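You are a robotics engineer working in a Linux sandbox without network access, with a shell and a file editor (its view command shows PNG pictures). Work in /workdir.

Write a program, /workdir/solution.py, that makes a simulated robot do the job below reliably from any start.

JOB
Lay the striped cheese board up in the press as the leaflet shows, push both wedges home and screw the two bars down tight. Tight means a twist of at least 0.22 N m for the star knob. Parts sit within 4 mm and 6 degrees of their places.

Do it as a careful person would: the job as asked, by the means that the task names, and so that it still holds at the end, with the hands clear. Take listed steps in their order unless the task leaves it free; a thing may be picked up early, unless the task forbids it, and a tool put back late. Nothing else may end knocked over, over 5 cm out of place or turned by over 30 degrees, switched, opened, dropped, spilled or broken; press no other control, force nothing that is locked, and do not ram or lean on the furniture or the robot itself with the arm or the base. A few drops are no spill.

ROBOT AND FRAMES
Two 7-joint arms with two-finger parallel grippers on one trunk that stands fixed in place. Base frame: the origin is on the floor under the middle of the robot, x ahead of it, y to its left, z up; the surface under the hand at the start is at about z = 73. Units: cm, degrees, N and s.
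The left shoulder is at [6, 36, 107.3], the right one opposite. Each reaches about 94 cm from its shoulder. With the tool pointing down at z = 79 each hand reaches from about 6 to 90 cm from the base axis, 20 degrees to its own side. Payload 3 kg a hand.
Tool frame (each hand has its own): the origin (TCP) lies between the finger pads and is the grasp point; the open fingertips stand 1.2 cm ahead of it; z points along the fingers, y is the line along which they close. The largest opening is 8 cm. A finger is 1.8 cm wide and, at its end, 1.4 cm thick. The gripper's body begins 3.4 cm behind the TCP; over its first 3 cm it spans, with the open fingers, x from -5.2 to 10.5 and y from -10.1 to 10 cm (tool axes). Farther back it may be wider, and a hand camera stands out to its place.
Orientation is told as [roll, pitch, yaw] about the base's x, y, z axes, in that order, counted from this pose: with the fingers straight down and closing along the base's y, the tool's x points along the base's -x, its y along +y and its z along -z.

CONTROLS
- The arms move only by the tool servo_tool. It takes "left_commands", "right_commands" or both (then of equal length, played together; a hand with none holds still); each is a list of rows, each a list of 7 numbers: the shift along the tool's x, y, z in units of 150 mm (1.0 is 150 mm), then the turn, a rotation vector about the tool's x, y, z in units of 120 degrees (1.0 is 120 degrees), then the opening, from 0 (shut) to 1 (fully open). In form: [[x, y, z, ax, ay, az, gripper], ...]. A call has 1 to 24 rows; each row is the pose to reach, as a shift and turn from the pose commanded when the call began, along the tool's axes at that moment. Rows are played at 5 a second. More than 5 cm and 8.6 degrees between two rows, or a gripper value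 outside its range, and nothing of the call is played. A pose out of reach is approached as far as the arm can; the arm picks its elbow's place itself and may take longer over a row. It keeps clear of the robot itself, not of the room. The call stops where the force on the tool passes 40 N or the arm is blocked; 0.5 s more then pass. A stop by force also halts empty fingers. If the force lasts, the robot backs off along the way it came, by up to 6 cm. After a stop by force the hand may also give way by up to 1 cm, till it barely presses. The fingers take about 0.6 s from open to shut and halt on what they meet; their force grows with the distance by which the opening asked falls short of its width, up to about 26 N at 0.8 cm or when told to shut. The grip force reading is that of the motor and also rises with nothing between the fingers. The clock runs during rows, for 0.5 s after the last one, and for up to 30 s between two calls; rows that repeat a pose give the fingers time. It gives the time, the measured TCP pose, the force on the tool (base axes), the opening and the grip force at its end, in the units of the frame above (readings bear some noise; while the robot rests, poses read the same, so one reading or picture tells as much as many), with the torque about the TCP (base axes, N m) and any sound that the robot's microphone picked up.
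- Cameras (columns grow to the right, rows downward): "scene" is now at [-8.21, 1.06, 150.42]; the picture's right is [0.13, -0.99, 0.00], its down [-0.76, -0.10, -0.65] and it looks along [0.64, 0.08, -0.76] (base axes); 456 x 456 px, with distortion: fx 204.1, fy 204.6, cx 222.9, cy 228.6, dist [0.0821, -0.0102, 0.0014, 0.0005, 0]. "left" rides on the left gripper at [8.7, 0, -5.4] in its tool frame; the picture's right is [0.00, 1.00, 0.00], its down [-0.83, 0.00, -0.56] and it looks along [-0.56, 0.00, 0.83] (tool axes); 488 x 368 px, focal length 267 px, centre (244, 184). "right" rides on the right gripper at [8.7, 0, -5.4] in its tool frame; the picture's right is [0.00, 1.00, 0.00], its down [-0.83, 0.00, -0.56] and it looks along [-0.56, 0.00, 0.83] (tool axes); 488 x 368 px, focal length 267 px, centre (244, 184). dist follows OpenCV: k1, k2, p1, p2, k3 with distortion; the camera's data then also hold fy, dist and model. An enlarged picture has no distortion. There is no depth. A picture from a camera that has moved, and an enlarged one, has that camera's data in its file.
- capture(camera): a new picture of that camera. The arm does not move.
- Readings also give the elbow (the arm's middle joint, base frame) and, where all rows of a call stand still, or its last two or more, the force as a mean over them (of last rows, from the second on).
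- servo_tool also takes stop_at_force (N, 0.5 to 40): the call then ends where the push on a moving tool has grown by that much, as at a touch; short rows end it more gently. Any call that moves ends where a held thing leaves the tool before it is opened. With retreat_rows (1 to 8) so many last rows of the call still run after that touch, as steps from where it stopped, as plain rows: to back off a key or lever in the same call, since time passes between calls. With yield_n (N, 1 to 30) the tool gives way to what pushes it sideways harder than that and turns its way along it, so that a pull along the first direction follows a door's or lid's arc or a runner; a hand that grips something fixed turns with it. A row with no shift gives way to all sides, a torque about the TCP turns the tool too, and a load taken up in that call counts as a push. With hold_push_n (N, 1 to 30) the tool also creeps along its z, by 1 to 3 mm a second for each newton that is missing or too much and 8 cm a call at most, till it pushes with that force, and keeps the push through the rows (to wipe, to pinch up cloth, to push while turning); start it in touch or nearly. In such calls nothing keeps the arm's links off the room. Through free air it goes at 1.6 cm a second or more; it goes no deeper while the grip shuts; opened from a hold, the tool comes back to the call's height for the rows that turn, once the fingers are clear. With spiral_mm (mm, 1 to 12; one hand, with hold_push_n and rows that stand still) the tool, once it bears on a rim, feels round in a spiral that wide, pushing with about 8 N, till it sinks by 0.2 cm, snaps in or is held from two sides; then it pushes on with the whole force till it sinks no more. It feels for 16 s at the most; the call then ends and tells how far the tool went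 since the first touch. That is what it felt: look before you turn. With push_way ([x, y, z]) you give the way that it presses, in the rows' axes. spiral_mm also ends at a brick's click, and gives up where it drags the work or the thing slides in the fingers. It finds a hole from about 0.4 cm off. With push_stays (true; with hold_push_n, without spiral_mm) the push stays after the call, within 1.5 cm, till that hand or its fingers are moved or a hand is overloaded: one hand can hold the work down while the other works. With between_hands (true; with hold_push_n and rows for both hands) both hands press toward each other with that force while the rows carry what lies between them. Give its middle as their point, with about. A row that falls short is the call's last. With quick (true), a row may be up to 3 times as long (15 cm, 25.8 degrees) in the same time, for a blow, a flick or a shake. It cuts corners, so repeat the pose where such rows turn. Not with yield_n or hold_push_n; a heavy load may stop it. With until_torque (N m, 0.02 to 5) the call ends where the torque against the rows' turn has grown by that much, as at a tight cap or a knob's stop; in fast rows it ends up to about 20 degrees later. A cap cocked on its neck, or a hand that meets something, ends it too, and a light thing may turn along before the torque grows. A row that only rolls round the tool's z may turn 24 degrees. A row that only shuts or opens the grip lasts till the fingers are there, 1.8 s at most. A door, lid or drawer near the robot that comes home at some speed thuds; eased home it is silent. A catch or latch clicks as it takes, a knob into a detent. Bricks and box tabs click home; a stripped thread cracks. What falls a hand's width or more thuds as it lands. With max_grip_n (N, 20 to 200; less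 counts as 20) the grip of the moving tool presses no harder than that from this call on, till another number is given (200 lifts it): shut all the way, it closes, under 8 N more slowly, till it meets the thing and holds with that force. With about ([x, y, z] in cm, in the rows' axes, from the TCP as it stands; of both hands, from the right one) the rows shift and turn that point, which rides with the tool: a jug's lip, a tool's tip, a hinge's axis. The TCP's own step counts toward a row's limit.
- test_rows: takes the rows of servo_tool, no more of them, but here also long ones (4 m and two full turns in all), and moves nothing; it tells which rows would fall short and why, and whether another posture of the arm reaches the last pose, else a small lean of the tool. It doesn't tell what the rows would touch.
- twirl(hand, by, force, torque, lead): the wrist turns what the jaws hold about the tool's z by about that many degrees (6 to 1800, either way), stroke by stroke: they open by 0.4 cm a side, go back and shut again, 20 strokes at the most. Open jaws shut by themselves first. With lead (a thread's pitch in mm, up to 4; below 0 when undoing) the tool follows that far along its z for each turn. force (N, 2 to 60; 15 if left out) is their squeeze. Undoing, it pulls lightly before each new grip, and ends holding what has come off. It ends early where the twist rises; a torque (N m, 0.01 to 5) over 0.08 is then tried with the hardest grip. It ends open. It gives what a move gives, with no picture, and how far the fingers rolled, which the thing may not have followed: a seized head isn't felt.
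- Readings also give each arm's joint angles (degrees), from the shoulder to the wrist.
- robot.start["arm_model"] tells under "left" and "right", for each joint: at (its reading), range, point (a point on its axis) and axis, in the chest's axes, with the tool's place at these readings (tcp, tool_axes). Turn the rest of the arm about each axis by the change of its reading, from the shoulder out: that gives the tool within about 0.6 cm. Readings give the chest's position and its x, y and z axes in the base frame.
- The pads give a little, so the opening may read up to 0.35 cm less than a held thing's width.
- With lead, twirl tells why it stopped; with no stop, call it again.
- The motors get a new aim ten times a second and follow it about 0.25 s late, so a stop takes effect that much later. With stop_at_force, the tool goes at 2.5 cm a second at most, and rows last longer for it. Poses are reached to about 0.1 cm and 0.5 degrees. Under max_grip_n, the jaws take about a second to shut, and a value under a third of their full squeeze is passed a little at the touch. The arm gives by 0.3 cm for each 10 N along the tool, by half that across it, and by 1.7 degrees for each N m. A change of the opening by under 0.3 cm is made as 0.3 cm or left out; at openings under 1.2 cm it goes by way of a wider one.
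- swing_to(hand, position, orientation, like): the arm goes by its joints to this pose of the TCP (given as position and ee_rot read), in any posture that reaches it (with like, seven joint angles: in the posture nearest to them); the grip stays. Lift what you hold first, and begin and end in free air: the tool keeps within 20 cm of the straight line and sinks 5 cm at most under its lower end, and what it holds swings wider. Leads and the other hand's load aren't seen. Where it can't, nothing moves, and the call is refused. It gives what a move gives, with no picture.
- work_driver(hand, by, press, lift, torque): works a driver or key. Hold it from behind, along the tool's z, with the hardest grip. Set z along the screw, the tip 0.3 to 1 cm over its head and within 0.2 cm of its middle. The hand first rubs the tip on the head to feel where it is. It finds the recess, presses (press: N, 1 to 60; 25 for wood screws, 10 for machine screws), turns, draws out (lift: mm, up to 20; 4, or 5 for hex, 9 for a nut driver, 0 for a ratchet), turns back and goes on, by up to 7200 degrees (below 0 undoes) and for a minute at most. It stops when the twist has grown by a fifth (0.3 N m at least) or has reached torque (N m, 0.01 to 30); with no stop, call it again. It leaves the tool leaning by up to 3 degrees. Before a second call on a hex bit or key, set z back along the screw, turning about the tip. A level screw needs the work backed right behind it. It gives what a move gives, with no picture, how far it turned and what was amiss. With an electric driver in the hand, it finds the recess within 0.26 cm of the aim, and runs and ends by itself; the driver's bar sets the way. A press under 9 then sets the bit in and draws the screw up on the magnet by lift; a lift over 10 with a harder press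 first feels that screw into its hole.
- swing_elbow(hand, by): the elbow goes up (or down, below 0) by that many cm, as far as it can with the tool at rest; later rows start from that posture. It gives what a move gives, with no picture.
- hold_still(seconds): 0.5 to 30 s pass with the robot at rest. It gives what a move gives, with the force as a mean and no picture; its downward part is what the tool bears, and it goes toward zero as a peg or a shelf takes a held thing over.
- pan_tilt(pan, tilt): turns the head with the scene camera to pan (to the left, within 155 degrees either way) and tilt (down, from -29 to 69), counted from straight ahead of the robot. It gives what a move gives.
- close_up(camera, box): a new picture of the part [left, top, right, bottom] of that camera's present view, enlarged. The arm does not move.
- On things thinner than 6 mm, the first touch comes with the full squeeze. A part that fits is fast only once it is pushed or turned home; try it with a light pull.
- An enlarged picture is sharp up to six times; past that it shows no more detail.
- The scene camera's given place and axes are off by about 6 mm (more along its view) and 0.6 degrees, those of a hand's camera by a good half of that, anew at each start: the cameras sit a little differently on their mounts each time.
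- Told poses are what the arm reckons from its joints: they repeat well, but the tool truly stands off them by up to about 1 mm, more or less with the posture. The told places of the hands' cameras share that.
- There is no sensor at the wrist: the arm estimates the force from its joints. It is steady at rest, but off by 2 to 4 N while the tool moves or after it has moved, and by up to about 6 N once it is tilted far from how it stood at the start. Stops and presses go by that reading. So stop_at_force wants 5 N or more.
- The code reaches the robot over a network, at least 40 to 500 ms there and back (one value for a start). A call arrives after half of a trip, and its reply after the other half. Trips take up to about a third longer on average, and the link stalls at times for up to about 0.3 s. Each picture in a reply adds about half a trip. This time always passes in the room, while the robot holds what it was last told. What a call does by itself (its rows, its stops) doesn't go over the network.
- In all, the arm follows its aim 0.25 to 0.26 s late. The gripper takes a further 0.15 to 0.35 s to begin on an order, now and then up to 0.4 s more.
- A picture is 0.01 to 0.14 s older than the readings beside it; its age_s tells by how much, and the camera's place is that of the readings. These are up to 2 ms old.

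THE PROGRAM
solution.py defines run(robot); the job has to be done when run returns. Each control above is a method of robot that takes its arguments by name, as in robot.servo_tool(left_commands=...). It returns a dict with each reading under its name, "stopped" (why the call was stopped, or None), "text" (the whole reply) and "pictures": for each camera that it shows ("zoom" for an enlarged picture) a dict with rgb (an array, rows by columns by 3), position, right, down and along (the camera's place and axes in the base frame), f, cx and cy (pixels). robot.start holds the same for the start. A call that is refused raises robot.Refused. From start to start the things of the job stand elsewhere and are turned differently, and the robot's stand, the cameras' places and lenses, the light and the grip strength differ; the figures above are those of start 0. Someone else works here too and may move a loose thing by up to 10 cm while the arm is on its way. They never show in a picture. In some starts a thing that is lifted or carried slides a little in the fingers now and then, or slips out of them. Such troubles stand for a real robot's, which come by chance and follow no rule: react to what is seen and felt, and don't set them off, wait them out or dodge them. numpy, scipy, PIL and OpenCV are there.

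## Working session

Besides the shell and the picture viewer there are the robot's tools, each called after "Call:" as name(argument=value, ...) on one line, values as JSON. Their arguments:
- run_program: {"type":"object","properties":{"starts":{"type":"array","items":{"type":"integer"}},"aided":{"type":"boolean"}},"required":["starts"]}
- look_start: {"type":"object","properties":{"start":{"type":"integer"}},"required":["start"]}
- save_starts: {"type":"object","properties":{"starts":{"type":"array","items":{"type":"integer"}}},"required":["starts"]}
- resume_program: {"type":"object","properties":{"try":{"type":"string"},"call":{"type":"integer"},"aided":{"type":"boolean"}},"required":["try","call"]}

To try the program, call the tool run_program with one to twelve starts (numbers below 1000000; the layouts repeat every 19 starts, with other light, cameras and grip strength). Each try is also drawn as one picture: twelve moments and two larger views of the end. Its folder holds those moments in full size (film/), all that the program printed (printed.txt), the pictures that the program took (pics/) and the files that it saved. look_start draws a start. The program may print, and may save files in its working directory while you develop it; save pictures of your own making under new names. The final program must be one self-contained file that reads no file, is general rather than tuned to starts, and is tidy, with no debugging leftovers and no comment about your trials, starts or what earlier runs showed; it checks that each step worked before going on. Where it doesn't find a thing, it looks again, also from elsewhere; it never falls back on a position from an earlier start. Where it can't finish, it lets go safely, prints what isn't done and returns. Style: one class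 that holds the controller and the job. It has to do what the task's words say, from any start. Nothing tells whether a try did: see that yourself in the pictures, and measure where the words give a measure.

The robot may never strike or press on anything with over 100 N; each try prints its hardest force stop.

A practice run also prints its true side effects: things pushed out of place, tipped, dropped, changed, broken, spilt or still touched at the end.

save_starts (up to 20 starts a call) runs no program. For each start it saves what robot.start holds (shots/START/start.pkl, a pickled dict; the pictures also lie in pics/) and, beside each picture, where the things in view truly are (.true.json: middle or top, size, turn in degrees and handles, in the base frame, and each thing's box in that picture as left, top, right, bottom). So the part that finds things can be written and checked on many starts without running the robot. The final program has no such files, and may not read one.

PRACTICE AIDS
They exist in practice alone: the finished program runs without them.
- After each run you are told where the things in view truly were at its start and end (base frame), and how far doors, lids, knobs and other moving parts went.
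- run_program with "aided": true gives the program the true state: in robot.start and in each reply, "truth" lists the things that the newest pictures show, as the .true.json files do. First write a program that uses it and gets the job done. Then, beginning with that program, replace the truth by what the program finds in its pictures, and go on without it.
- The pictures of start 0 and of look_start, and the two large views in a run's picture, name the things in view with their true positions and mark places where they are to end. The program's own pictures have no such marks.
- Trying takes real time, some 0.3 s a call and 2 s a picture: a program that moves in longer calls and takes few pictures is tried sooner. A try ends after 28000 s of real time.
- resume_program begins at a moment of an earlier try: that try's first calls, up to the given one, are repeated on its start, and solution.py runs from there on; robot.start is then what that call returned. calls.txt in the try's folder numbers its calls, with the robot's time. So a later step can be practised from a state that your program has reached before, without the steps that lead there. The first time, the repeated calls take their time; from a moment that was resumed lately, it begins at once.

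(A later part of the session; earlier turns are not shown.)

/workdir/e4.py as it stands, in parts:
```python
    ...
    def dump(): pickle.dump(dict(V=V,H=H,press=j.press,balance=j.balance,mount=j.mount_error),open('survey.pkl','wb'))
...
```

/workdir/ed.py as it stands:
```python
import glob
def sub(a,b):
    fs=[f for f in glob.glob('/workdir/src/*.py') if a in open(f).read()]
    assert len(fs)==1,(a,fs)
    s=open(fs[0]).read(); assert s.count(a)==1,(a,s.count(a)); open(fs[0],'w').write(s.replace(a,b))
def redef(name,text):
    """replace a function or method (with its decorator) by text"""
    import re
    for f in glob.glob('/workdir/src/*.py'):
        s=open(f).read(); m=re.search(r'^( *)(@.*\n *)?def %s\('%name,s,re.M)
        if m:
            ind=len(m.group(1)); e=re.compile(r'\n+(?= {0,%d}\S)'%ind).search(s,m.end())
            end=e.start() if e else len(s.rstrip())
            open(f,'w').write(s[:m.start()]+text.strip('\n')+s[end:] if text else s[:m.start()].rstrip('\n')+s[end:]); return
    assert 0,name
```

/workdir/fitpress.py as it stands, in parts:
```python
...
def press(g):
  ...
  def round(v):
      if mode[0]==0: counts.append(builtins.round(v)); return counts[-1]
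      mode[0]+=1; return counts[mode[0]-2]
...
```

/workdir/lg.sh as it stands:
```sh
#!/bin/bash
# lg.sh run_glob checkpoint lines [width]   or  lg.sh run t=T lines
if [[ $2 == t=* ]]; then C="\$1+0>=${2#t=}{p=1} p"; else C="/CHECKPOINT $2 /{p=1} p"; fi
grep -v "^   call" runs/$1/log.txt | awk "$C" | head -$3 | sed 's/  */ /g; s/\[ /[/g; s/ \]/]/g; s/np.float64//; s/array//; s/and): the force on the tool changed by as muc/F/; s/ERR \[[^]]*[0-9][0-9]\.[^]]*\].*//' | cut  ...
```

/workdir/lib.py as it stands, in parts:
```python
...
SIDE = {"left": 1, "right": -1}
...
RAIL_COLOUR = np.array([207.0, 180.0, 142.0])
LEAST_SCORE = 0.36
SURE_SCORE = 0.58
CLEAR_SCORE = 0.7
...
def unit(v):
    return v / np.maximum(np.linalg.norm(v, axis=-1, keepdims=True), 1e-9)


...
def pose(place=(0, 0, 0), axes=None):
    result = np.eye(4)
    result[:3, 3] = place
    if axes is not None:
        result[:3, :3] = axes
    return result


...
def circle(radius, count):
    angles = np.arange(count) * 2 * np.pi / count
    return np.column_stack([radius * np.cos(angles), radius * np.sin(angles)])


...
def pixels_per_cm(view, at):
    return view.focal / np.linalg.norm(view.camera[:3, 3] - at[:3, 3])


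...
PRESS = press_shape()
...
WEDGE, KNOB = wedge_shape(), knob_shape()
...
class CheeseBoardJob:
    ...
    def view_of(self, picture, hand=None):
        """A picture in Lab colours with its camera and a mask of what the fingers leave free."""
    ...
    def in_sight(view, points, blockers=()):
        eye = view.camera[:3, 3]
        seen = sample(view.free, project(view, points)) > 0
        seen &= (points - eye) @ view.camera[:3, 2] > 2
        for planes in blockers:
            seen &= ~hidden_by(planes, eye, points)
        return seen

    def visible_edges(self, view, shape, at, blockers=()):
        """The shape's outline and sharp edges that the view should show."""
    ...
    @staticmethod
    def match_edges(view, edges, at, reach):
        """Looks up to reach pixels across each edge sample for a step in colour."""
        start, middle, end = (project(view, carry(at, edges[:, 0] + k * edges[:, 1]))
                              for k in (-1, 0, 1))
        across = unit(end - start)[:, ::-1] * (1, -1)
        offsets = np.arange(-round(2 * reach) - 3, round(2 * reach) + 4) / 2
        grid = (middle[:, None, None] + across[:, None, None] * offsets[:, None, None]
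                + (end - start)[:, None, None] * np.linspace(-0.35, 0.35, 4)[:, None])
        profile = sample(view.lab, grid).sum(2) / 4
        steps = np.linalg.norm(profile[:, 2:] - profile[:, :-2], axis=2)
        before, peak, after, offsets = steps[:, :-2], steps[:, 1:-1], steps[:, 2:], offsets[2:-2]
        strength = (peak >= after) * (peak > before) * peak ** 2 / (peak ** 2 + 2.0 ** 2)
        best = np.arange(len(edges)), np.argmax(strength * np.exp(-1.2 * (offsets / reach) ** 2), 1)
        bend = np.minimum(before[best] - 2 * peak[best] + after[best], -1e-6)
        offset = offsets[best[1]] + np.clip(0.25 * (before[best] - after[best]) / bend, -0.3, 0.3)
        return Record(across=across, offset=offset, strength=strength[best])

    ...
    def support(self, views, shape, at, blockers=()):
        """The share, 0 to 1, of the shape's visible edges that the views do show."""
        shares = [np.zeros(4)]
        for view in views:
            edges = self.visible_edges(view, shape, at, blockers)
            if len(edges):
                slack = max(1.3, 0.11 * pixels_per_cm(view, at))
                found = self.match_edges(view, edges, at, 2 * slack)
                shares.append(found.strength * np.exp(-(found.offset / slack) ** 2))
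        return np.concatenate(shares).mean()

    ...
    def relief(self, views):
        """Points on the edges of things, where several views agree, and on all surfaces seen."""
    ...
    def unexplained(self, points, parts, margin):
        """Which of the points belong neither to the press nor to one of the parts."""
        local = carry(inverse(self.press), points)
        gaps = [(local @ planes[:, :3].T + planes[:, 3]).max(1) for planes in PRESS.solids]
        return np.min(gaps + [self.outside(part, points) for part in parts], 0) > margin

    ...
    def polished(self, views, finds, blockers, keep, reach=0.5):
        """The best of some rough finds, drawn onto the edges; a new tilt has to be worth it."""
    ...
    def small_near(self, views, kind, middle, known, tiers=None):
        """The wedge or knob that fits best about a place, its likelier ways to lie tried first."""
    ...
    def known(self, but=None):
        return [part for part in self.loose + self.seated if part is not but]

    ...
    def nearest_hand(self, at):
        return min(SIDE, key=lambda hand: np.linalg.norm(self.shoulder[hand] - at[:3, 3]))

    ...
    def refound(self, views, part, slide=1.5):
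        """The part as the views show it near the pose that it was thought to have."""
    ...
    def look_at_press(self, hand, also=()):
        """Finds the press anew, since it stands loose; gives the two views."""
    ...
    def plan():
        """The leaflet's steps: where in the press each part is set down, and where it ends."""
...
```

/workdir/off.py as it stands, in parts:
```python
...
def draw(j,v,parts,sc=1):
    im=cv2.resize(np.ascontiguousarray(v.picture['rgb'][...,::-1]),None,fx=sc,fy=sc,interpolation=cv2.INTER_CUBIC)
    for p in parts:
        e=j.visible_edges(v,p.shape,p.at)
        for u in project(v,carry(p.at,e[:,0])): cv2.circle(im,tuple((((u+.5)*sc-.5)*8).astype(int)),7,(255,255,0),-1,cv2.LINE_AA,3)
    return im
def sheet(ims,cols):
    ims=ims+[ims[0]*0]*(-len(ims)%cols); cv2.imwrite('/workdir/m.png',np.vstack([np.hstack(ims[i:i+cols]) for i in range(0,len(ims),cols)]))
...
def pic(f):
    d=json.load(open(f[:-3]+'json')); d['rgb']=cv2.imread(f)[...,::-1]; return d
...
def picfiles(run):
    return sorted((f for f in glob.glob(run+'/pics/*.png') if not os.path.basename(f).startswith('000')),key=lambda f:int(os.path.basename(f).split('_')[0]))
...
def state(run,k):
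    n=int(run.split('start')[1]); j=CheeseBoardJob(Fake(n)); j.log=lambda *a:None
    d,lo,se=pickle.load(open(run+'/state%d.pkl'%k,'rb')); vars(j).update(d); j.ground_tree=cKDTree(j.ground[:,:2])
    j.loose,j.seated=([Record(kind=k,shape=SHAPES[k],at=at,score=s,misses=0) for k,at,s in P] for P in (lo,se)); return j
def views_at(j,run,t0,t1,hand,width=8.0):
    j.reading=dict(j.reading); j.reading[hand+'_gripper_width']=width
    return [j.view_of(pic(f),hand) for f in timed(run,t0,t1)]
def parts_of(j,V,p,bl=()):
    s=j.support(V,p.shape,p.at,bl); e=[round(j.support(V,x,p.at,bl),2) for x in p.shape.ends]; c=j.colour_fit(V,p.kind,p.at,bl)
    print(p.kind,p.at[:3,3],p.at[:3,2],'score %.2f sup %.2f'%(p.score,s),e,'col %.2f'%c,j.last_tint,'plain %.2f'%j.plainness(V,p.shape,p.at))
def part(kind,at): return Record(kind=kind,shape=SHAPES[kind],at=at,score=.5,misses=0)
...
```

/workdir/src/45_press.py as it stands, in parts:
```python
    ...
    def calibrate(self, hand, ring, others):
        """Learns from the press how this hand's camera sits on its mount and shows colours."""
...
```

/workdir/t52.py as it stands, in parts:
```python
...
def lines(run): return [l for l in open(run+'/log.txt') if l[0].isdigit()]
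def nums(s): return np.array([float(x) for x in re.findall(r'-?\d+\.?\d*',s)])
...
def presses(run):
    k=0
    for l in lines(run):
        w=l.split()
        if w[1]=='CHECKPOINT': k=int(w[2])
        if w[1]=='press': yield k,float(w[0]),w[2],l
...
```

```bash
cd /workdir; cat > t53.py <<'E'
from t52 import *
for s in sys.argv[1:]:
    run='runs/023_start'+s
    for k,t,h,l in presses(run):
        if k<14 or (s=='13' and t>1600): continue
        j=state(run,k); V=views_at(j,run,t-12,t+.6,h)[-2:]; j.look_twice=lambda *a:V; j.log=lambda *a:print(s,k,' '.join(l.split()[2:]),'->',*[np.round(x,2) for x in a[2:]])
        st=j.plan()[k]; p=part(st.kind,j.press@st.seat); j.look_at_press(h,[p]); p.at=j.press@st.seat; f=j.refound(V,p); print('      ',(f.at-p.at)[:3,3],'%.2f'%f.score)
        if s=='13' and k==16: sheet([draw(j,v,[Record(shape=PRESS,at=j.press),f],1.8) for v in V],2)
E
python3 t53.py 13 12 14
```

```text
13 14 right [66.31 -3.77 76.91] 0.05 0.61 -> [66.37 -3.77 76.91] 0.0 0.72
       [-0.01  0.02 -0.01] 0.68
13 15 left [66.08 -3.69 76.91] 0.26 0.53 -> [66.29 -3.69 76.91] 0.17 0.65
       [-0.03 -0.02 -0.01] 0.69
13 16 right [66.22 -3.77 76.91] -1.08 0.49 -> [66.31 -3.75 76.91] 0.04 0.73
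       [-0.08  0.08  0.04] 0.69
12 14 right [66.21 6.2 76.86] 0.19 0.52 -> [66.25  6.21 76.86] 0.15 0.64
       [ 0.04  0.   -0.01] 0.58
12 15 left [66.04 6.28 76.86] 0.5 0.5 -> [66.14  6.27 76.86] 0.33 0.6
       [-0.03 -0.14  0.04] 0.63
12 16 right [66.14 6.14 76.86] 0.31 0.55 -> [66.25  6.15 76.86] -0.02 0.68
       [-0.02  0.07 -0.02] 0.51
12 17 left [65.9 6.25 76.86] 1.08 0.53 -> [65.95  6.26 76.86] 0.81 0.61
       [ 0.15 -0.07 -0.07] 0.66
12 17 left [65.88 6.23 76.86] 1.19 0.51 -> [65.94  6.25 76.86] 0.93 0.62
       [ 0.06 -0.08 -0.02] 0.55
12 18 right [65.89 6.18 76.86] 0.43 0.58 -> [66.06  6.21 76.86] 0.54 0.66
       [ 0.03  0.05 -0.  ] 0.54
14 14 left [66.1 6.17 76.94] -0.14 0.5 -> [66.27  6.22 76.94] 0.06 0.63
       [-0.02 -0.02  0.03] 0.60
14 15 left [66.09 6.17 76.94] -0.1 0.47 -> [66.24  6.25 76.94] 0.2 0.62
       [ 0.01 -0.08 -0.07] 0.63
14 16 right [66.11 6.13 76.94] -0.12 0.59 -> [66.27  6.18 76.94] 0.1 0.77
       [-0.07  0.06  0.02] 0.68
14 17 left [66.03 6.19 76.94] 0.06 0.49 -> [66.21  6.22 76.94] 0.11 0.6
       [ 0.06 -0.05 -0.12] 0.63
14 18 right [66.06 6.19 76.94] 0.25 0.63 -> [66.1   6.2  76.94] 0.01 0.65
       [0.02 0.08 0.08] 0.53
```

```bash
cd /workdir; grep "found wedge\|found knob" runs/023_start0/log.txt; ./lg.sh 023_start0 11 30 170; echo; grep "found knob" runs/023_start15/log.txt; grep CHECKPOINT runs/023_start15/log.txt | tail -3; ./lg.sh 023_start15 18 330 150 | grep -v "joints\|load" | head -90
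```

```text
142 found knob [92.44 41.02 75.24] 20 0 0.73
142 found knob [84.28 32.27 75.45] 60 0 0.7
142 found knob [87.53 50.29 75.46] 13 0 0.65
142 found knob [ 59.28 -35.96  75.42] 27 0 0.59
142 found wedge [ 87.54 -32.1   76.51] -4 0 0.81
142 found wedge [84.9  -2.55 77.74] -179 38 0.6
815 found wedge [ 78.02 -30.13  75.76] -137 90 0.78
1123 found wedge [84.8  -1.89 77.67] -177 41 0.59
764 CHECKPOINT 11 call 500
764 STEP wedge [3.3 -9.8 2.3]
764 joints [11. 27. 27.] [3. -33. -25.]
775 inspected wedge [87.54 -32.07 76.63] [1. -0.07 0.] [-0. -0. 1.] 0.79 ERR [-0.06 0.03 0.13] yaw -4.0 tilt 0
783 last look right [0. 0. -0.] 0.01 cost 4.13 rot [0.0, 12.1, 161.1] grip [-0.28 0. 1.59]
783 TROUBLE the wedge is not where it was
783 joints [-21. -30. -1.] [-0. 63. 6.]
793 inspected wedge [87.27 -37.07 77.63] [-1. 0.01 0.] [0. -0. 1.] 0.14 ERR [2.97 2.73 1.43] yaw 40.0 tilt 27
793 joints [-21. -30. -1.] [15. 58. -13.]
793 searching wedge right
815 found wedge [78.02 -30.13 75.76] -137 90 0.78
815 joints [-21. -30. -1.] [13. 27. -27.]
846 inspected wedge [84.99 -2.47 77.67] [-0.79 -0. 0.62] [0.62 0. 0.79] 0.57 
846 TROUBLE a wedge lies where no hand can get at it
846 joints [-21. -30. -1.] [35. 56. -15.]
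877 inspected wedge [84.95 -2.48 77.68] [-0.79 -0.01 0.62] [0.62 0.01 0.79] 0.56 
877 TROUBLE a wedge lies where no hand can get at it
877 joints [-21. -30. -1.] [36. 57. -16.]
911 inspected wedge [84.93 -2.47 77.7] [-0.79 -0.01 0.62] [0.62 0.01 0.79] 0.56 
911 TROUBLE a wedge lies where no hand can get at it
911 joints [-21. -30. -1.] [35. 57. -14.]
939 inspected wedge [84.98 -2.48 77.48] [0.79 0.02 -0.62] [-0.62 -0.02 -0.79] 0.57 
939 TROUBLE a wedge lies where no hand can get at it
939 joints [-21. -30. -1.] [35. 57. -16.]
971 inspected wedge [84.96 -2.5 77.48] [0.76 0.02 -0.65] [-0.65 0.01 -0.76] 0.59 
971 TROUBLE a wedge lies where no hand can get at it
971 joints [-21. -30. -1.] [36. 57. -17.]
1005 inspected wedge [84.37 -3.14 78.04] [0.76 0.02 -0.65] [-0.65 0.01 -0.76] 0.59 
1005 TROUBLE a wedge lies where no hand can get at it
1005 joints [-21. -30. -1.] [35. 57. -16.]

158 found knob [88.94 40.   75.31] 49 0 0.68
158 found knob [93.91 32.9  75.35] 3 0 0.68
158 found knob [ 69.17 -42.09  75.24] 22 0 0.62
1574 CHECKPOINT 16 call 832
1794 CHECKPOINT 17 call 884
2035 CHECKPOINT 18 call 944
2035 CHECKPOINT 18 call 944
2035 STEP knob [-8.22 -12.27 5.75]
2047 inspected knob [84.66 -66.15 76.51] [0.42 0.91 0.] [0.71 -0.33 0.63] 0.5 
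2063 last look right [0.01 -0.01 -0.] 0.04 cost 35.45 rot [-26.2, 19.4, 136.0] grip [-0.26 -0. 0.22]
2063 TROUBLE the knob is not where it was
2074 inspected knob [84.73 -66.15 76.49] [0.43 0.9 0.] [0.7 -0.33 0.63] 0.5 
2084 last look right [-0.04 0.04 -0.] 0.35 cost 36.53 rot [21.1, -14.6, -38.0] grip [0.2 -0. 0.45]
2088 TROUBLE the right arm falls short
2094 inspected knob [85.54 -65.71 76.6] [0.43 0.9 0.] [0.7 -0.34 0.63] 0.52 
2106 last look right [0.02 0. 0.] 0.23 cost 38.83 rot [-1.0, -38.0, -5.9] grip [0.6 0. 0.61]
2112 TROUBLE the fingers find no room round the knob
2117 inspected knob [86.77 -65.69 76.63] [0.45 0.89 0.] [0.69 -0.35 0.63] 0.52 
2117 drag knob [-0.97 -0.26 0.] -0.12 8.0 ((96.00000000000001), ([-5.19, -14.07, 0.]))
2138 dragged [-4.81 -1.2 -3.41] 1.24 [6. 3. 6.5] None
2146 inspected knob [82.66 -67.35 75.55] [0.02 1. 0.] [0.78 -0.02 0.63] 0.22 
2146 searching knob right
2168 searching knob right
2251 inspected knob [87.25 -66.05 76.04] [0.46 0.89 0.] [0.69 -0.36 0.63] 0.49 
2259 inspected knob [87.24 -66.01 76.12] [0.46 0.89 0.] [0.69 -0.36 0.63] 0.49 
2269 last look right [0.02 -0.06 0.] 0.19 cost 42.95 rot [-0.1, -37.2, 3.1] grip [-0.04 -0. 0.42]
2269 TROUBLE the knob is not where it was
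2275 inspected knob [87.21 -65.96 76.22] [0.58 0.8 -0.14] [0.66 -0.36 0.67] 0.51 
2284 last look right [-0.02 -0.02 -0.] 0.26 cost 36.24 rot [-5.2, -30.2, 2.2] grip [0.32 0. 1.33]
2290 TROUBLE the fingers find no room round the knob
2296 inspected knob [88.15 -65.74 75.71] [0.59 0.79 -0.14] [0.65 -0.37 0.67] 0.47 
2306 last look right [0.01 -0.02 0.] 0.11 cost 45.57 rot [8.4, -40.7, -7.2] grip [-0.46 0. 1.37]
2306 TROUBLE the knob is not where it was
2312 inspected knob [87.95 -65.83 75.89] [0.6 0.79 -0.14] [0.65 -0.37 0.67] 0.49 
2312 drag knob [-1. 0. 0.] 0.12 8.0 ((96.00000000000001), ([-0.93, -27.98, 0.]))
2336 dragged [-5.12 -0.03 -0.56] 2.95 [7.1 0.7 6.8] None
2344 inspected knob [88.19 -65.55 75.85] [0.46 0.89 -0.] [0.69 -0.36 0.63] 0.49 
2358 TROUBLE the right arm falls short
2363 inspected knob [88.12 -65.27 76.7] [0.26 0.93 0.24] [0.63 -0.35 0.69] 0.67 
2375 last look right [0.04 0. 0.] 0.33 cost 46.08 rot [1.6, -46.6, 10.7] grip [0.52 -0. 0.49]
2375 TROUBLE the knob is not where it was
2381 inspected knob [88.3 -65.23 76.62] [0.27 0.93 0.24] [0.63 -0.36 0.69] 0.57 
2393 last look right [0.03 -0.01 0.] 0.29 cost 39.76 rot [-2.3, -40.5, 5.6] grip [-0.47 -0. 0.68]
2396 TROUBLE the right arm falls short
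2400 TROUBLE the right arm falls short
2404 inspected knob [88.61 -65.85 76.53] [0.25 0.94 0.24] [0.64 -0.35 0.69] 0.61 
2415 last look right [0.03 0.01 0.] 0.24 cost 47.23 rot [0.4, -40.0, 3.3] grip [-0.43 -0. 1.06]
2418 TROUBLE the right arm falls short
2422 TROUBLE the right arm falls short
2426 inspected knob [88.28 -65.9 76.93] [0.25 0.94 0.24] [0.64 -0.35 0.69] 0.63 
2426 drag knob [-1. 0. 0.] 0.12 8.0 ((96.0), ([-0.92, -27.98, 0.]))
2448 dragged [-5.08 0.02 -1.53] 1.21 [7.4 0.8 6.5] None
2456 inspected knob [88.17 -66.87 76.51] [0.59 0.78 -0.19] [0.66 -0.33 0.67] 0.5 
2468 last look right [0. 0.01 -0.] 0.32 cost 36.29 rot [-11.5, -31.0, 11.0] grip [-0.13 0. 1.45]
2468 TROUBLE the knob is not where it was
2474 inspected knob [88.28 -66.97 76.37] [0.6 0.78 -0.19] [0.66 -0.34 0.67] 0.5 
2490 last look right [0.03 -0.03 -0.] 0.21 cost 38.55 rot [-19.5, 49.7, 150.9] grip [-0.29 -0. 1.35]
2495 TROUBLE the fingers find no room round the knob
2495 straighten right [-45.6, 80.6, 37.8, 59.2, -24.5, 0.8, -188.4]
2504 straightened [-30.6, -30.3, 8.0, 153.2, 4.7, 56.8, -26.4] None
2510 inspected knob [88.11 -66.9 76.59] [0.6 0.78 -0.19] [0.66 -0.34 0.67] 0.49 
2522 last look right [-0.01 0.03 -0.] 0.28 cost 37.74 rot [-2.5, -37.1, 0.1] grip [-0.16 0. 0.97]
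2528 TROUBLE the fingers find no room round the knob
2534 inspected knob [87.74 -67.14 76.9] [0.58 0.79 -0.19] [0.67 -0.32 0.67] 0.48 
2534 drag knob [-0.97 0.26 0.] 0.1 8.0 ((96.00000000000001), ([-9.97, -26.16, 0.]))
2557 dragged [-4.93 1.21 -1.99] 0.01 [6.4 -2.7 7.5] None
2566 inspected knob [88.39 -66.31 76.61] [0.45 0.9 -0.] [0.7 -0.35 0.63] 0.42 
2578 last look right [0.03 0.09 0.] 0.23 cost 45.02 rot [-4.7, -37.9, 9.2] grip [0.4 -0. 0.75]
2578 TROUBLE the knob is not where it was
2584 inspected knob [88.86 -66.28 76.13] [0.45 0.9 0.] [0.7 -0.35 0.63] 0.41 
2584 drag knob [-1. 0. 0.] 0.5 8.0 ((96.00000000000001), ([-9.63, -26.29, 0.]))
2606 dragged [-5.12 0.04 -1.11] 2.63 [6.9 0.8 6.3] None
2615 inspected knob [88.04 -66.94 76.67] [0.55 0.82 -0.11] [0.65 -0.34 0.68] 0.49 
2626 last look right [0.01 0.02 -0.] 0.18 cost 33.33 rot [6.8, -46.6, -7.7] grip [0. 0. 0.71]
2626 TROUBLE the knob is not where it was
2632 inspected knob [88.27 -66.9 76.44] [0.56 0.82 -0.11] [0.64 -0.34 0.68] 0.47 
2644 last look right [-0.01 0. -0.] 0.15 cost 36.64 rot [6.6, -46.8, -7.5] grip [0. 0. 1.06]
2644 TROUBLE the knob is not where it was
2650 inspected knob [88.38 -66.92 76.3] [0.54 0.83 -0.11] [0.65 -0.33 0.68] 0.48 
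2662 last look right [0. -0.01 0.] 0.13 cost 38.73 rot [6.8, -46.7, -6.8] grip [0. 0. 1.46]
2668 TROUBLE the fingers find no room round the knob
2674 inspected knob [88.29 -66.88 76.44] [0.55 0.83 -0.11] [0.65 -0.34 0.68] 0.48 
2674 drag knob [-1. 0. 0.] 0.1 8.0 ((96.00000000000001), ([-9.82, -26.22, 0.]))
2696 dragged [-5.04 0. -1.48] 1.6 [6. -0.1 6.1] None
2704 inspected knob [88.53 -66.16 76.53] [0.31 0.93 0.17] [0.66 -0.34 0.67] 0.45 
2717 last look right [0.05 -0.04 0.] 0.25 cost 43.3 rot [2.0, -39.2, 5.5] grip [-0.06 -0. 0.43]
2717 TROUBLE the knob is not where it was
2723 inspected knob [88.4 -65.91 76.81] [0.22 0.94 0.27] [0.64 -0.35 0.68] 0.65 
2733 last look right [-0.02 -0.02 -0.] 0.34 cost 38.57 rot [-7.3, -34.5, 11.5] grip [0.01 -0. 0.8]
2737 TROUBLE the right arm falls short
2740 TROUBLE the right arm falls short
```

```bash
cd /workdir; head -30 runs/023_start15/log.txt | grep -v "found [bocr]" | cut -c1-150; ./lg.sh 023_start15 15 400 150 | grep "inspected knob\|CHECK\|TROUB" | head -12; cat pk.py; cat t11.py; python3 pk.py 023_start15 2036 2047.5 2062 2063.5 2083 2084.5 2362 2363.5
```

```text
   call 6 {'2.74 times; it has an f, cx and cy of its own': ''} None
75 calibrated left 18 [66.27  1.18 76.97] 0.06 [0.16 0.07 0.05] [-0.19  0.03 -0.14] 0.74
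150 calibrated right 20 [66.35  1.3  76.85] 0.04 [ 0.05  0.06 -0.66] [-0.25 -0.22 -0.05] 0.8
158 found knob [88.94 40.   75.31] 49 0 0.68
158 found knob [93.91 32.9  75.35] 3 0 0.68
158 found knob [ 69.17 -42.09  75.24] 22 0 0.62
158 found wedge [ 89.74 -30.6   76.4 ] -99 0 0.88
158 found wedge [ 84.52 -41.8   76.41] -140 0 0.79
   call 128 {'2.22 times; it has an f, cx and cy of its own': ''} None
   call 130 {'2.22 times; it has an f, cx and cy of its own': ''} None
195 inspected knob [89.64 25.88 75.43] [ 0.89  0.45 -0.  ] [0. 0. 1.] 0.4 ERR [-4.36 -7.02  0.13] yaw -147.0 tilt 0
   call 133 {'2.22 times; it has an f, cx and cy of its own': ''} None
   call 135 {'2.22 times; it has an f, cx and cy of its own': ''} None
209 inspected knob [ 84.64 -66.17  76.48] [0.41 0.91 0.  ] [ 0.71 -0.32  0.63] 0.51 ERR [ -9.36 -99.07   1.18] yaw -147.0 tilt 0
209 CHECKPOINT 0 call 135
209 STEP brown [ 0.  10.1  1.1]
209 straighten left [26.8, -43.2, -46.3, 151.5, -32.9, 65.3, 4.7]
1377 CHECKPOINT 15 call 782
1389 inspected knob [88.97 39.98 75.41] [0.65 0.76 -0.] [0. 0. 1.] 0.57 ERR [-5.03 7.08 0.11] yaw -147.0 tilt 0
1426 inspected knob [64.05 28.05 75.42] [0. 1. 0.] [-0. -0. 1.] 0.57 
1574 CHECKPOINT 16 call 832
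1592 inspected knob [69.21 -42.05 75.32] [0.93 0.37 0.] [-0. 0. 1.] 0.61 
1638 inspected knob [59.95 -25.94 75.34] [-1. -0.01 -0.] [-0. 0. 1.] 0.64 
1794 CHECKPOINT 17 call 884
1808 inspected knob [93.97 32.9 75.4] [1. 0.04 -0.] [0. -0. 1.] 0.63 ERR [-0.03 0. 0.1] yaw -147.0 tilt 0
1823 TROUBLE the knob is not where it was
1836 inspected knob [93.96 32.88 75.39] [1. 0.05 0.] [-0. -0. 1.] 0.63 ERR [-0.04 -0.02 0.09] yaw -147.0 tilt 0
1885 inspected knob [46.3 27.95 74.24] [-0.26 0.96 -0.] [0. 0. 1.] 0.57 ERR [-0. -0.05 0.14] yaw -45.0 tilt 0
2035 CHECKPOINT 18 call 944
from off import *
a=sys.argv[1:]; fs=[f for i in range(0,len(a),3) for f in timed('runs/'+a[i],float(a[i+1]),float(a[i+2]))]; print([os.path.basename(f) for f in fs])
sheet([cv2.resize(cv2.imread(f),(440,332),interpolation=cv2.INTER_AREA) for f in fs],min(4,len(fs)))
from off import *
for run in sys.argv[1:]:
    j,V,T=load(run); t=time.time(); E,S=j.relief(V); t1=time.time()
    pickle.dump((E,S,[v.heights.astype(np.float32) for v in V]),open(run+'/relief.pkl','wb'))
    j.map_ground(S); D=j.take_stock(V,S); print([(p.kind,p.at[:3,3].round(1),round(p.score,2)) for p in j.without_doubles([p for p in D if j.missing()[p.kind]],j.known())]); j.loose+=[p for p in j.without_doubles([p for p in D if j.missing()[p.kind]],j.known()) if p.score>.5]; t2=time.time(); j.map_ground(S); j.map_clutter(E,S)
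    print(run,'%.0f %.0f %.0f'%(t1-t,t2-t1,time.time()-t2),len(E),len(S),len(j.clutter),j.far_edge,j.missing())
    compare(j,V,[p for p in j.loose if p.kind!='knob'],T,BEAMS+('wedge',))
    print([ (p.at[:3,3].round(1),round(p.score,2)) for p in j.loose if p.kind=='knob'])
    pickle.dump(dict(press=j.press,loose=[(p.kind,p.at,p.score) for p in j.loose],ground=j.ground,far_edge=j.far_edge,clutter=j.clutter),open(run+'/stock.pkl','wb'))
    cv2.imwrite(run+'/clutter.png',np.hstack([topview(np.vstack([j.clutter]+[carry(p.at,p.shape.skin) for p in j.loose])),topview(j.ground)]))Traceback (most recent call last):
  File "/workdir/pk.py", line 2, in <module>
    a=sys.argv[1:]; fs=[f for i in range(0,len(a),3) for f in timed('runs/'+a[i],float(a[i+1]),float(a[i+2]))]; print([os.path.basename(f) for f in fs])
                                                              ~~~~~^^^^^^^^^^^^^^^^^^^^^^^^^^^^^^^^^^^^^^^^^^
  File "/workdir/off.py", line 79, in timed
    ts=[float(l.split()[1]) for l in open(run+'/calls.txt') if l.split()[-1] in('capture','close_up')]; fs=picfiles(run); assert len(ts)==len(fs),(len(ts),len(fs))
                                     ~~~~^^^^^^^^^^^^^^^^^^
FileNotFoundError: [Errno 2] No such file or directory: 'runs/2062/calls.txt'
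```

View /workdir/m.png

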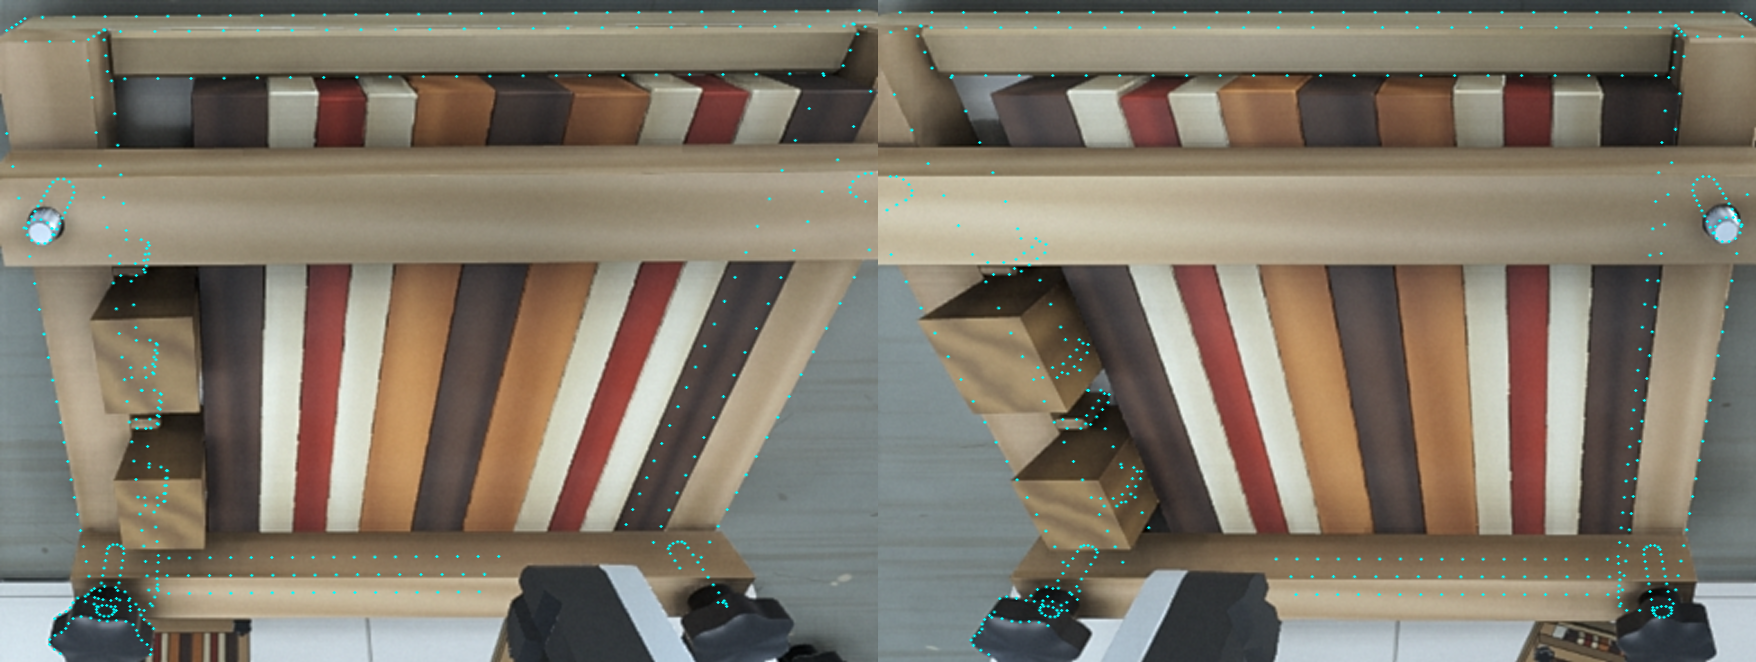

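```bash
cd /workdir; python3 pk.py 023_start15 185 210 023_start15 2062 2063.5 023_start15 2083 2084.5 023_start15 2359 2363.5
```

```text
['153_zoom.png', '155_zoom.png', '159_zoom.png', '161_zoom.png', '1156_zoom.png', '1158_zoom.png']
```

View /workdir/m.png

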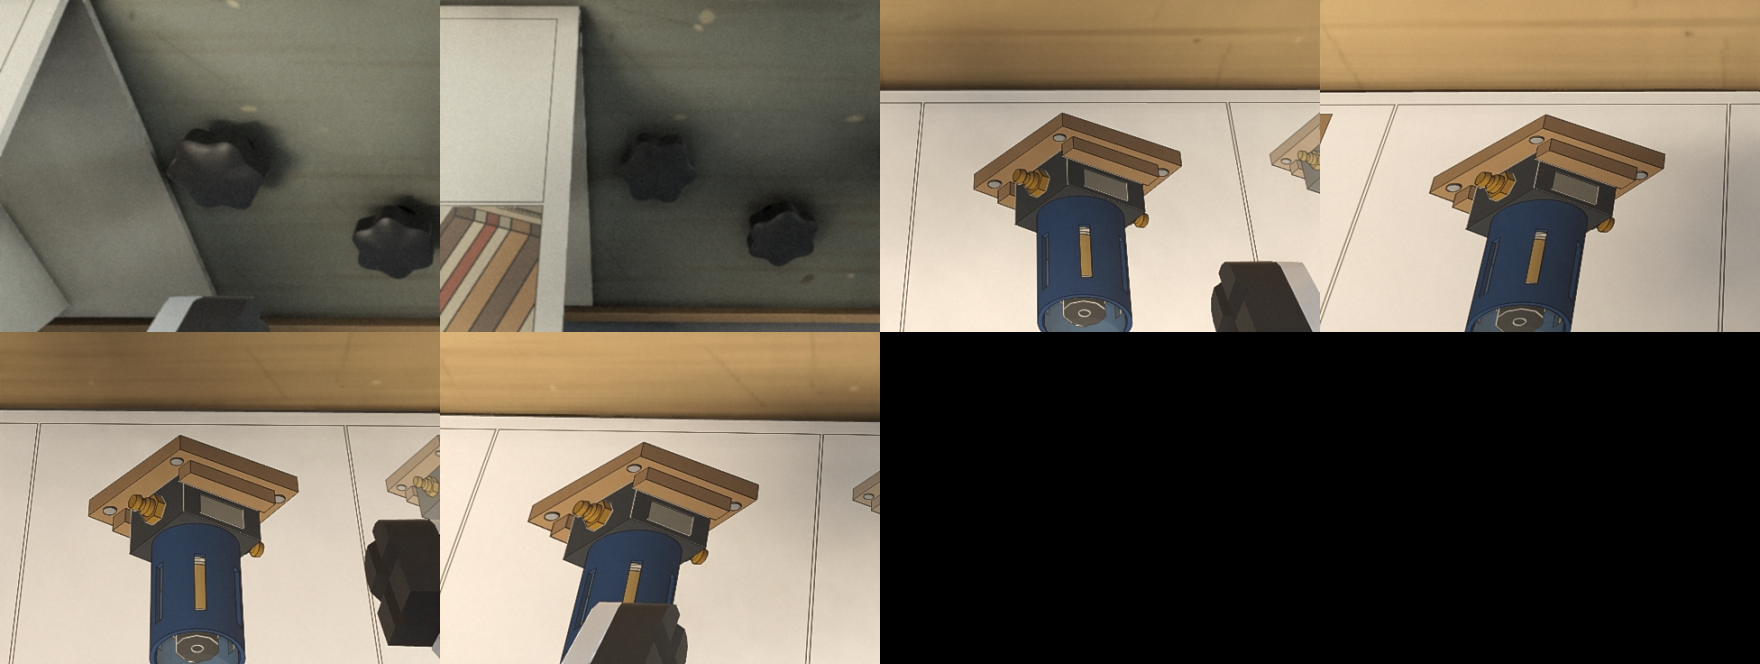

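```bash
cd /workdir; cat >> off.py <<'E'
def survey(run,recal=False):
    """job and the 42 survey views of a full run"""
    j=state(run,0); fs=picfiles(run); fs=fs[[i for i,f in enumerate(fs) if 'zoom' in f][0]+1:]; V=[]
    for h in SIDE:
        P=[pic(f) for f in fs if h in os.path.basename(f)][:29]
        if recal:
            j.mount_error.pop(h); j.balance.pop(h); W=[j.view_of(p,h) for p in P]; j.calibrate(h,W[:8],W[8:])
        V+=[j.view_of(p,h) for p in P[8:]]
    return j,V
E
cat > t54.py <<'E'
from off import *
run='runs/023_start15'; j=state(run,0); V=views_at(j,run,185,196,'left'); print(len(V))
p=j.small_near(V,'knob',np.array([89.64,25.88,75.4]),[]); parts_of(j,V,p)
for v in V:
    e=j.visible_edges(v,KNOB,p.at); s=.11*pixels_per_cm(v,p.at); f=j.match_edges(v,e,p.at,2*s); print(len(e),s,f.strength.mean(),np.exp(-(f.offset/s)**2).mean())
ims=[draw(j,v,[p],1.8) for v in V]
j.log=lambda *a:print(*[np.round(w,2) if isinstance(w,(float,np.floating,np.ndarray)) else w for w in a])
j0=j; j,V=survey(run); E,S=j.relief(V); pickle.dump((E,S),open('es15.pkl','wb'))
def side(P):
    im=np.zeros((ims[0].shape[0],ims[0].shape[1],3),np.uint8)
    for (y0,y1),c in (((-18,20),(0,255,0)),((-80,-48),(0,128,255))):
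        Q=P[(P[:,1]>y0)&(P[:,1]<y1)]
        for x,_,z in Q: cv2.circle(im,(int((x-70)*20),int(640-(z-71)*20)),1,c,-1)
    return im
sheet(ims+[side(E),side(S)],2)
E
python3 t54.py
```

```text
2
knob [89.64 25.88 75.43] [0. 0. 1.] score 0.40 sup 0.43 [] col 0.89 [ 3.31  0.02 -0.05] plain 1.00
58 2.5310325318505384 0.53864944 0.841143360297827
55 2.3702849487512014 0.45420194 0.8951495968390449
```

View /workdir/m.png

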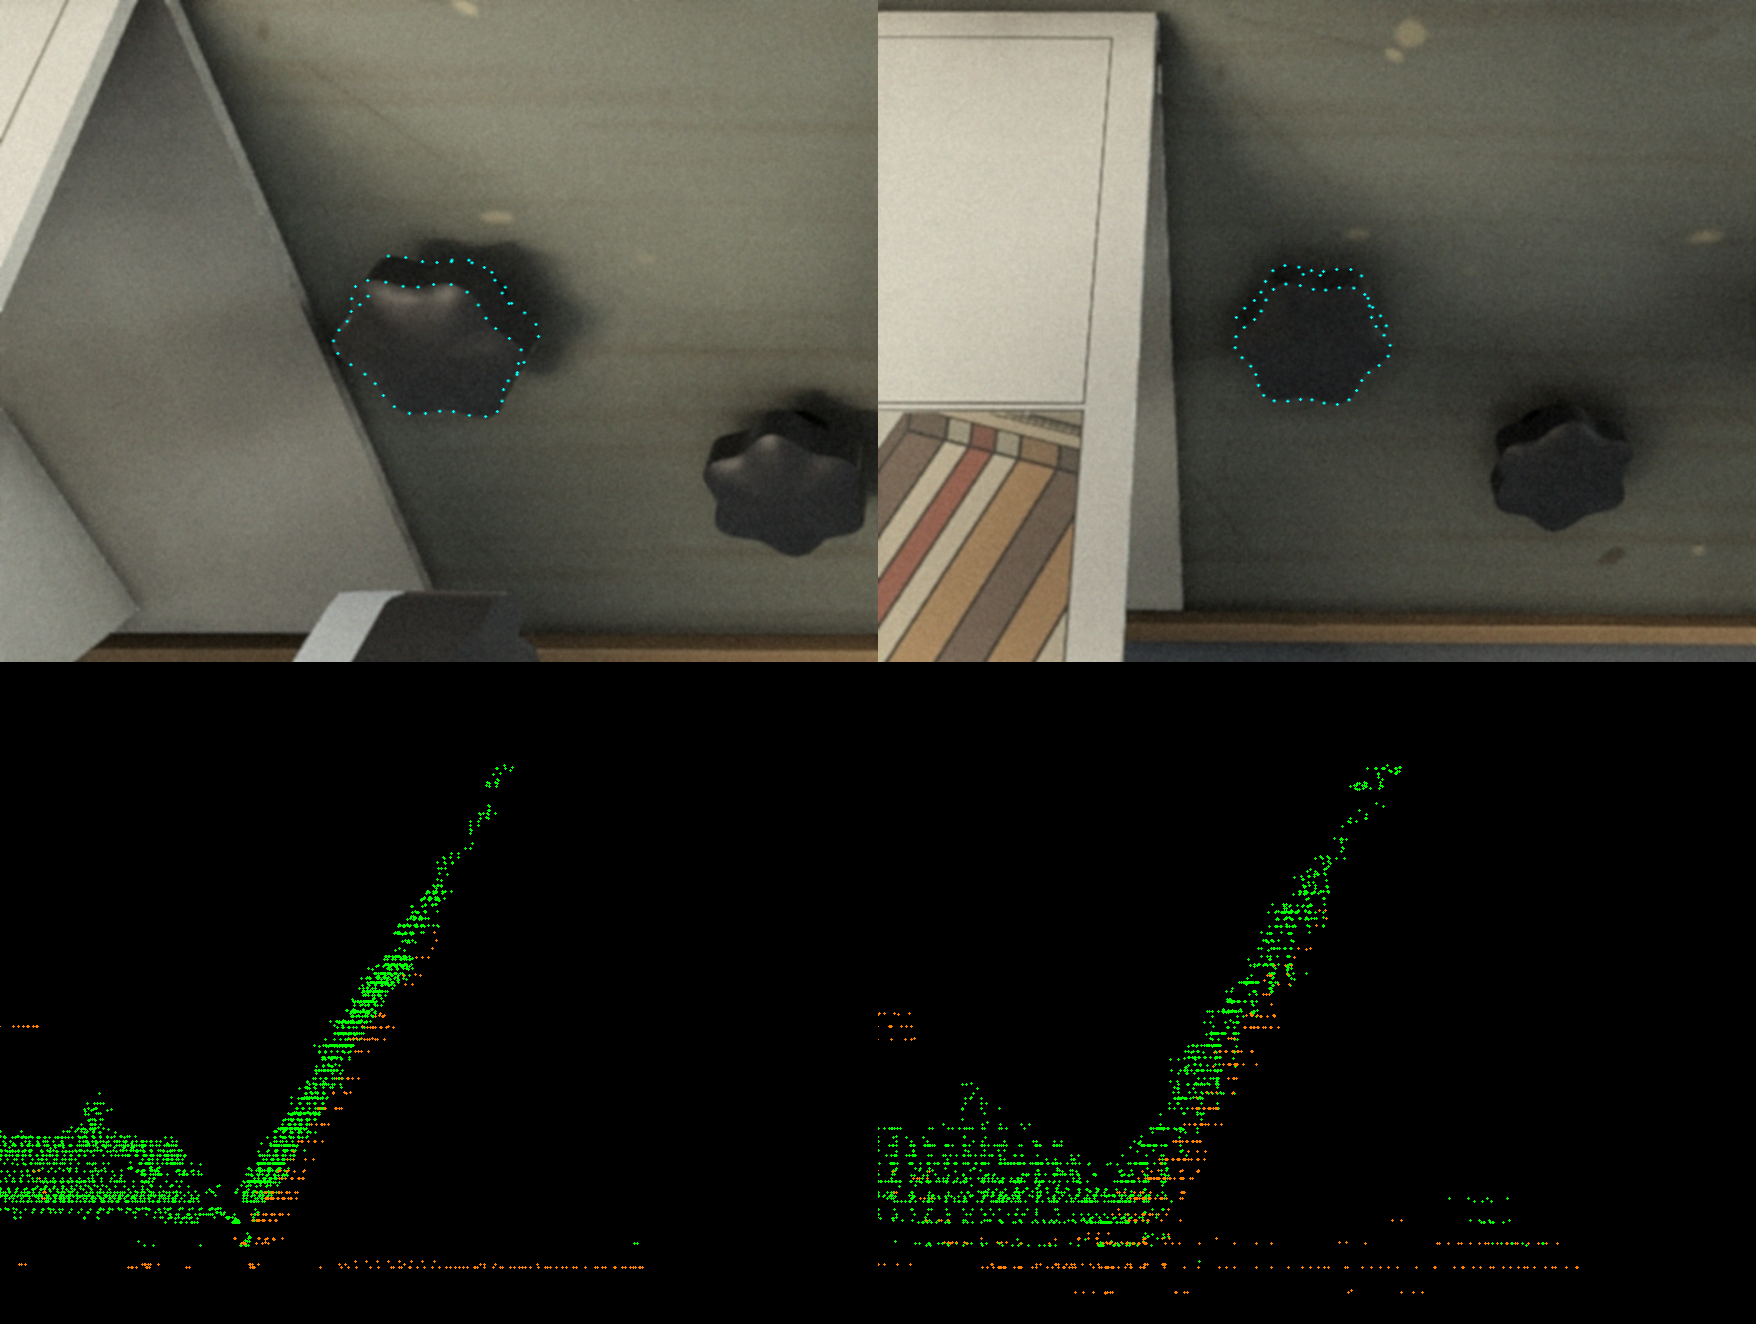

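```bash
cd /workdir; cat > p.py <<'E'
from ed import *
sub('''    def match_edges(view, edges, at, reach):
        """Looks up to reach pixels across each edge sample for a step in colour."""''','''    def match_edges(view, edges, at, reach, stride=1):
        """Looks up to reach pixels across each edge sample for a step in colour, a stride wide."""''')
sub("np.arange(-round(2 * reach) - 3, round(2 * reach) + 4) / 2","np.arange(-round(2 * reach) - 2 - stride, round(2 * reach) + 3 + stride) / 2")
sub('''        steps = np.linalg.norm(profile[:, 2:] - profile[:, :-2], axis=2)
        before, peak, after, offsets = steps[:, :-2], steps[:, 1:-1], steps[:, 2:], offsets[2:-2]
        strength = (peak >= after) * (peak > before) * peak ** 2 / (peak ** 2 + 2.0 ** 2)
''','''        steps = np.linalg.norm(profile[:, 2 * stride:] - profile[:, :-2 * stride], axis=2)
        before, peak, after = steps[:, :-2], steps[:, 1:-1], steps[:, 2:]
        offsets = offsets[stride + 1:-stride - 1]
        strength = (peak >= after) * (peak > before) * peak ** 2 / (peak ** 2 + 4.0 * stride)
''')
sub("self.match_edges(view, edges, at, 2 * slack)","self.match_edges(view, edges, at, 2 * slack, int(STRIDE * slack) or 1)")
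sub("LEAST_SCORE = 0.36","LEAST_SCORE = 0.36\nSTRIDE = 1.45")
E
python3 p.py
cat > t55.py <<'E'
import off
from t52 import *
rng=np.random.default_rng(0); R={}
for run in sorted(glob.glob('runs/02[23]_*')):
    k=0; n=0
    for l in lines(run):
        w=l.split()
        if w[1]=='CHECKPOINT': k=int(w[2])
        if w[1]=='inspected' and w[2] in('knob','wedge') and k<19:
            x=nums(l.split('ERR')[0])[1:]; t=float(w[0]); c=x[:3]
            if c[1]<-55 or x[9]<.39 or (c[0]>83 and abs(c[1])<10): continue
            n+=1
            if n>5: break
            j=state(run,k); h=j.nearest_hand(pose(c)); V=[v for v in views_at(j,run,t-40,t+.6,h) if v.focal>300][-2:]
            at=pose(c,np.column_stack([unit(x[3:6]),np.cross(unit(x[6:9]),unit(x[3:6])),unit(x[6:9])])); out=[]
            others=[p for p in j.known() if np.linalg.norm(p.at[:3,3]-c)>2]
            spots=[c+(*d,0) for d in circle(5.5,8) if j.unexplained((c+(*d,0))[None],j.known(),3.2)[0] and all(j.in_sight(v,(c+(*d,0))[None])[0] for v in V)]
            for st in (0,1.45):
                off.STRIDE=st; out.append(j.polished(V,[part(w[2],at)],(),1,.2).score)
                ph=[j.small_near(V,w[2],s,others,2) for s in spots[:2]]; out.append(max([p.score for p in ph if np.linalg.norm(p.at[:3,3]-c)>2 and j.unexplained(p.at[None,:3,3],j.known(),0)[0]],default=0))
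            print(run[5:],w[2],c.round(),np.array(out),flush=True)
E
time python3 t55.py
```

```text
022_start1 knob [92. 31. 75.] [0.66 0.11 0.71 0.13]
022_start1 knob [84. 48. 75.] [0.7  0.3  0.74 0.34]
022_start1 knob [83. 42. 75.] [0.73 0.08 0.78 0.08]
022_start1 knob [74. 18. 83.] [0.78 0.11 0.81 0.12]
022_start1 knob [ 73. -39.  75.] [0.63 0.13 0.67 0.17]
022_start11 knob [87. 35. 75.] [0.67 0.13 0.7  0.16]
022_start11 knob [42. 20. 74.] [0.69 0.2  0.74 0.19]
022_start11 knob [74. 18. 83.] [0.76 0.12 0.77 0.12]
022_start11 knob [92. 42. 75.] [0.63 0.11 0.67 0.14]
022_start11 knob [42.  2. 74.] [0.7  0.23 0.73 0.24]
022_start5 knob [92. 41. 75.] [0.75 0.1  0.76 0.12]
022_start5 knob [42. 20. 74.] [0.71 0.23 0.71 0.22]
022_start5 knob [74. 19. 83.] [0.81 0.14 0.8  0.14]
022_start5 knob [ 70. -37.  75.] [0.53 0.19 0.56 0.22]
022_start5 knob [ 42. -24.  74.] [0.63 0.16 0.66 0.17]
022_start9 knob [83. 49. 76.] [0.72 0.11 0.75 0.13]
022_start9 knob [74. 18. 83.] [0.79 0.17 0.81 0.17]
022_start9 knob [ 78. -36.  75.] [0.58 0.09 0.6  0.11]
022_start9 knob [ 54. -24.  75.] [0.46 0.08 0.48 0.09]
022_start9 knob [75. -6. 83.] [0.8  0.11 0.79 0.11]
023_start0 wedge [ 88. -32.  77.] [0.79 0.11 0.84 0.12]
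023_start10 wedge [ 86. -42.  77.] [0.8  0.13 0.82 0.16]
023_start10 wedge [ 92. -36.  77.] [0.85 0.14 0.88 0.15]
023_start10 knob [83. 40. 75.] [0.73 0.09 0.74 0.11]
023_start10 knob [ 71. -45.  75.] [0.54 0.07 0.54 0.08]
023_start10 knob [85. 32. 75.] [0.71 0.06 0.71 0.08]
023_start12 wedge [ 85. -29.  76.] [0.78 0.13 0.83 0.15]
023_start12 wedge [ 93. -27.  76.] [0.85 0.11 0.89 0.13]
023_start12 knob [84. 32. 75.] [0.58 0.08 0.65 0.11]
023_start12 knob [62. 36. 75.] [0.51 0.09 0.55 0.1 ]
023_start12 knob [91. 37. 75.] [0.58 0.06 0.64 0.08]
023_start13 wedge [ 83. -45.  77.] [0.72 0.17 0.77 0.18]
023_start13 wedge [ 86. -33.  77.] [0.71 0.09 0.77 0.1 ]
023_start13 knob [ 54. -36.  75.] [0.67 0.07 0.69 0.08]
023_start13 knob [40. -6. 74.] [0.76 0.06 0.79 0.08]
023_start13 knob [88. 40. 75.] [0.64 0.11 0.68 0.13]
023_start14 knob [84. 32. 75.] [0.6  0.12 0.67 0.14]
023_start14 wedge [ 86. -30.  77.] [0.85 0.12 0.87 0.13]
023_start14 wedge [ 92. -22.  77.] [0.84 0.16 0.85 0.17]
023_start14 wedge [ 62. -24.  77.] [0.75 0.11 0.75 0.11]
023_start14 knob [ 44. -22.  74.] [0.72 0.12 0.73 0.13]
023_start15 knob [90. 26. 75.] [0.4  0.17 0.48 0.22]
023_start15 wedge [ 90. -31.  76.] [0.74 0.12 0.77 0.13]
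023_start15 wedge [ 85. -42.  76.] [0.8  0.11 0.86 0.12]
023_start15 wedge [ 62. -26.  76.] [0.74 0.09 0.77 0.1 ]
023_start15 wedge [ 58. -20.  76.] [0.77 0.07 0.79 0.07]
023_start2 wedge [ 87. -43.  77.] [0.88 0.11 0.89 0.12]
023_start2 wedge [ 79. -53.  74.] [0.78 0.17 0.79 0.18]
023_start2 wedge [ 62. -27.  75.] [0.78 0.08 0.79 0.08]
023_start2 wedge [ 62. -28.  77.] [0.71 0.1  0.72 0.11]
023_start2 knob [83. 39. 75.] [0.62 0.   0.63 0.  ]
023_start6 wedge [ 81. -40.  77.] [0.77 0.11 0.8  0.12]
023_start6 wedge [ 88. -39.  77.] [0.75 0.12 0.79 0.14]
023_start6 wedge [ 62. -29.  75.] [0.84 0.09 0.84 0.1 ]
023_start6 wedge [ 62. -32.  77.] [0.79 0.09 0.82 0.09]
real	1m50.227s
user	1m48.462s
sys	0m0.365s
```

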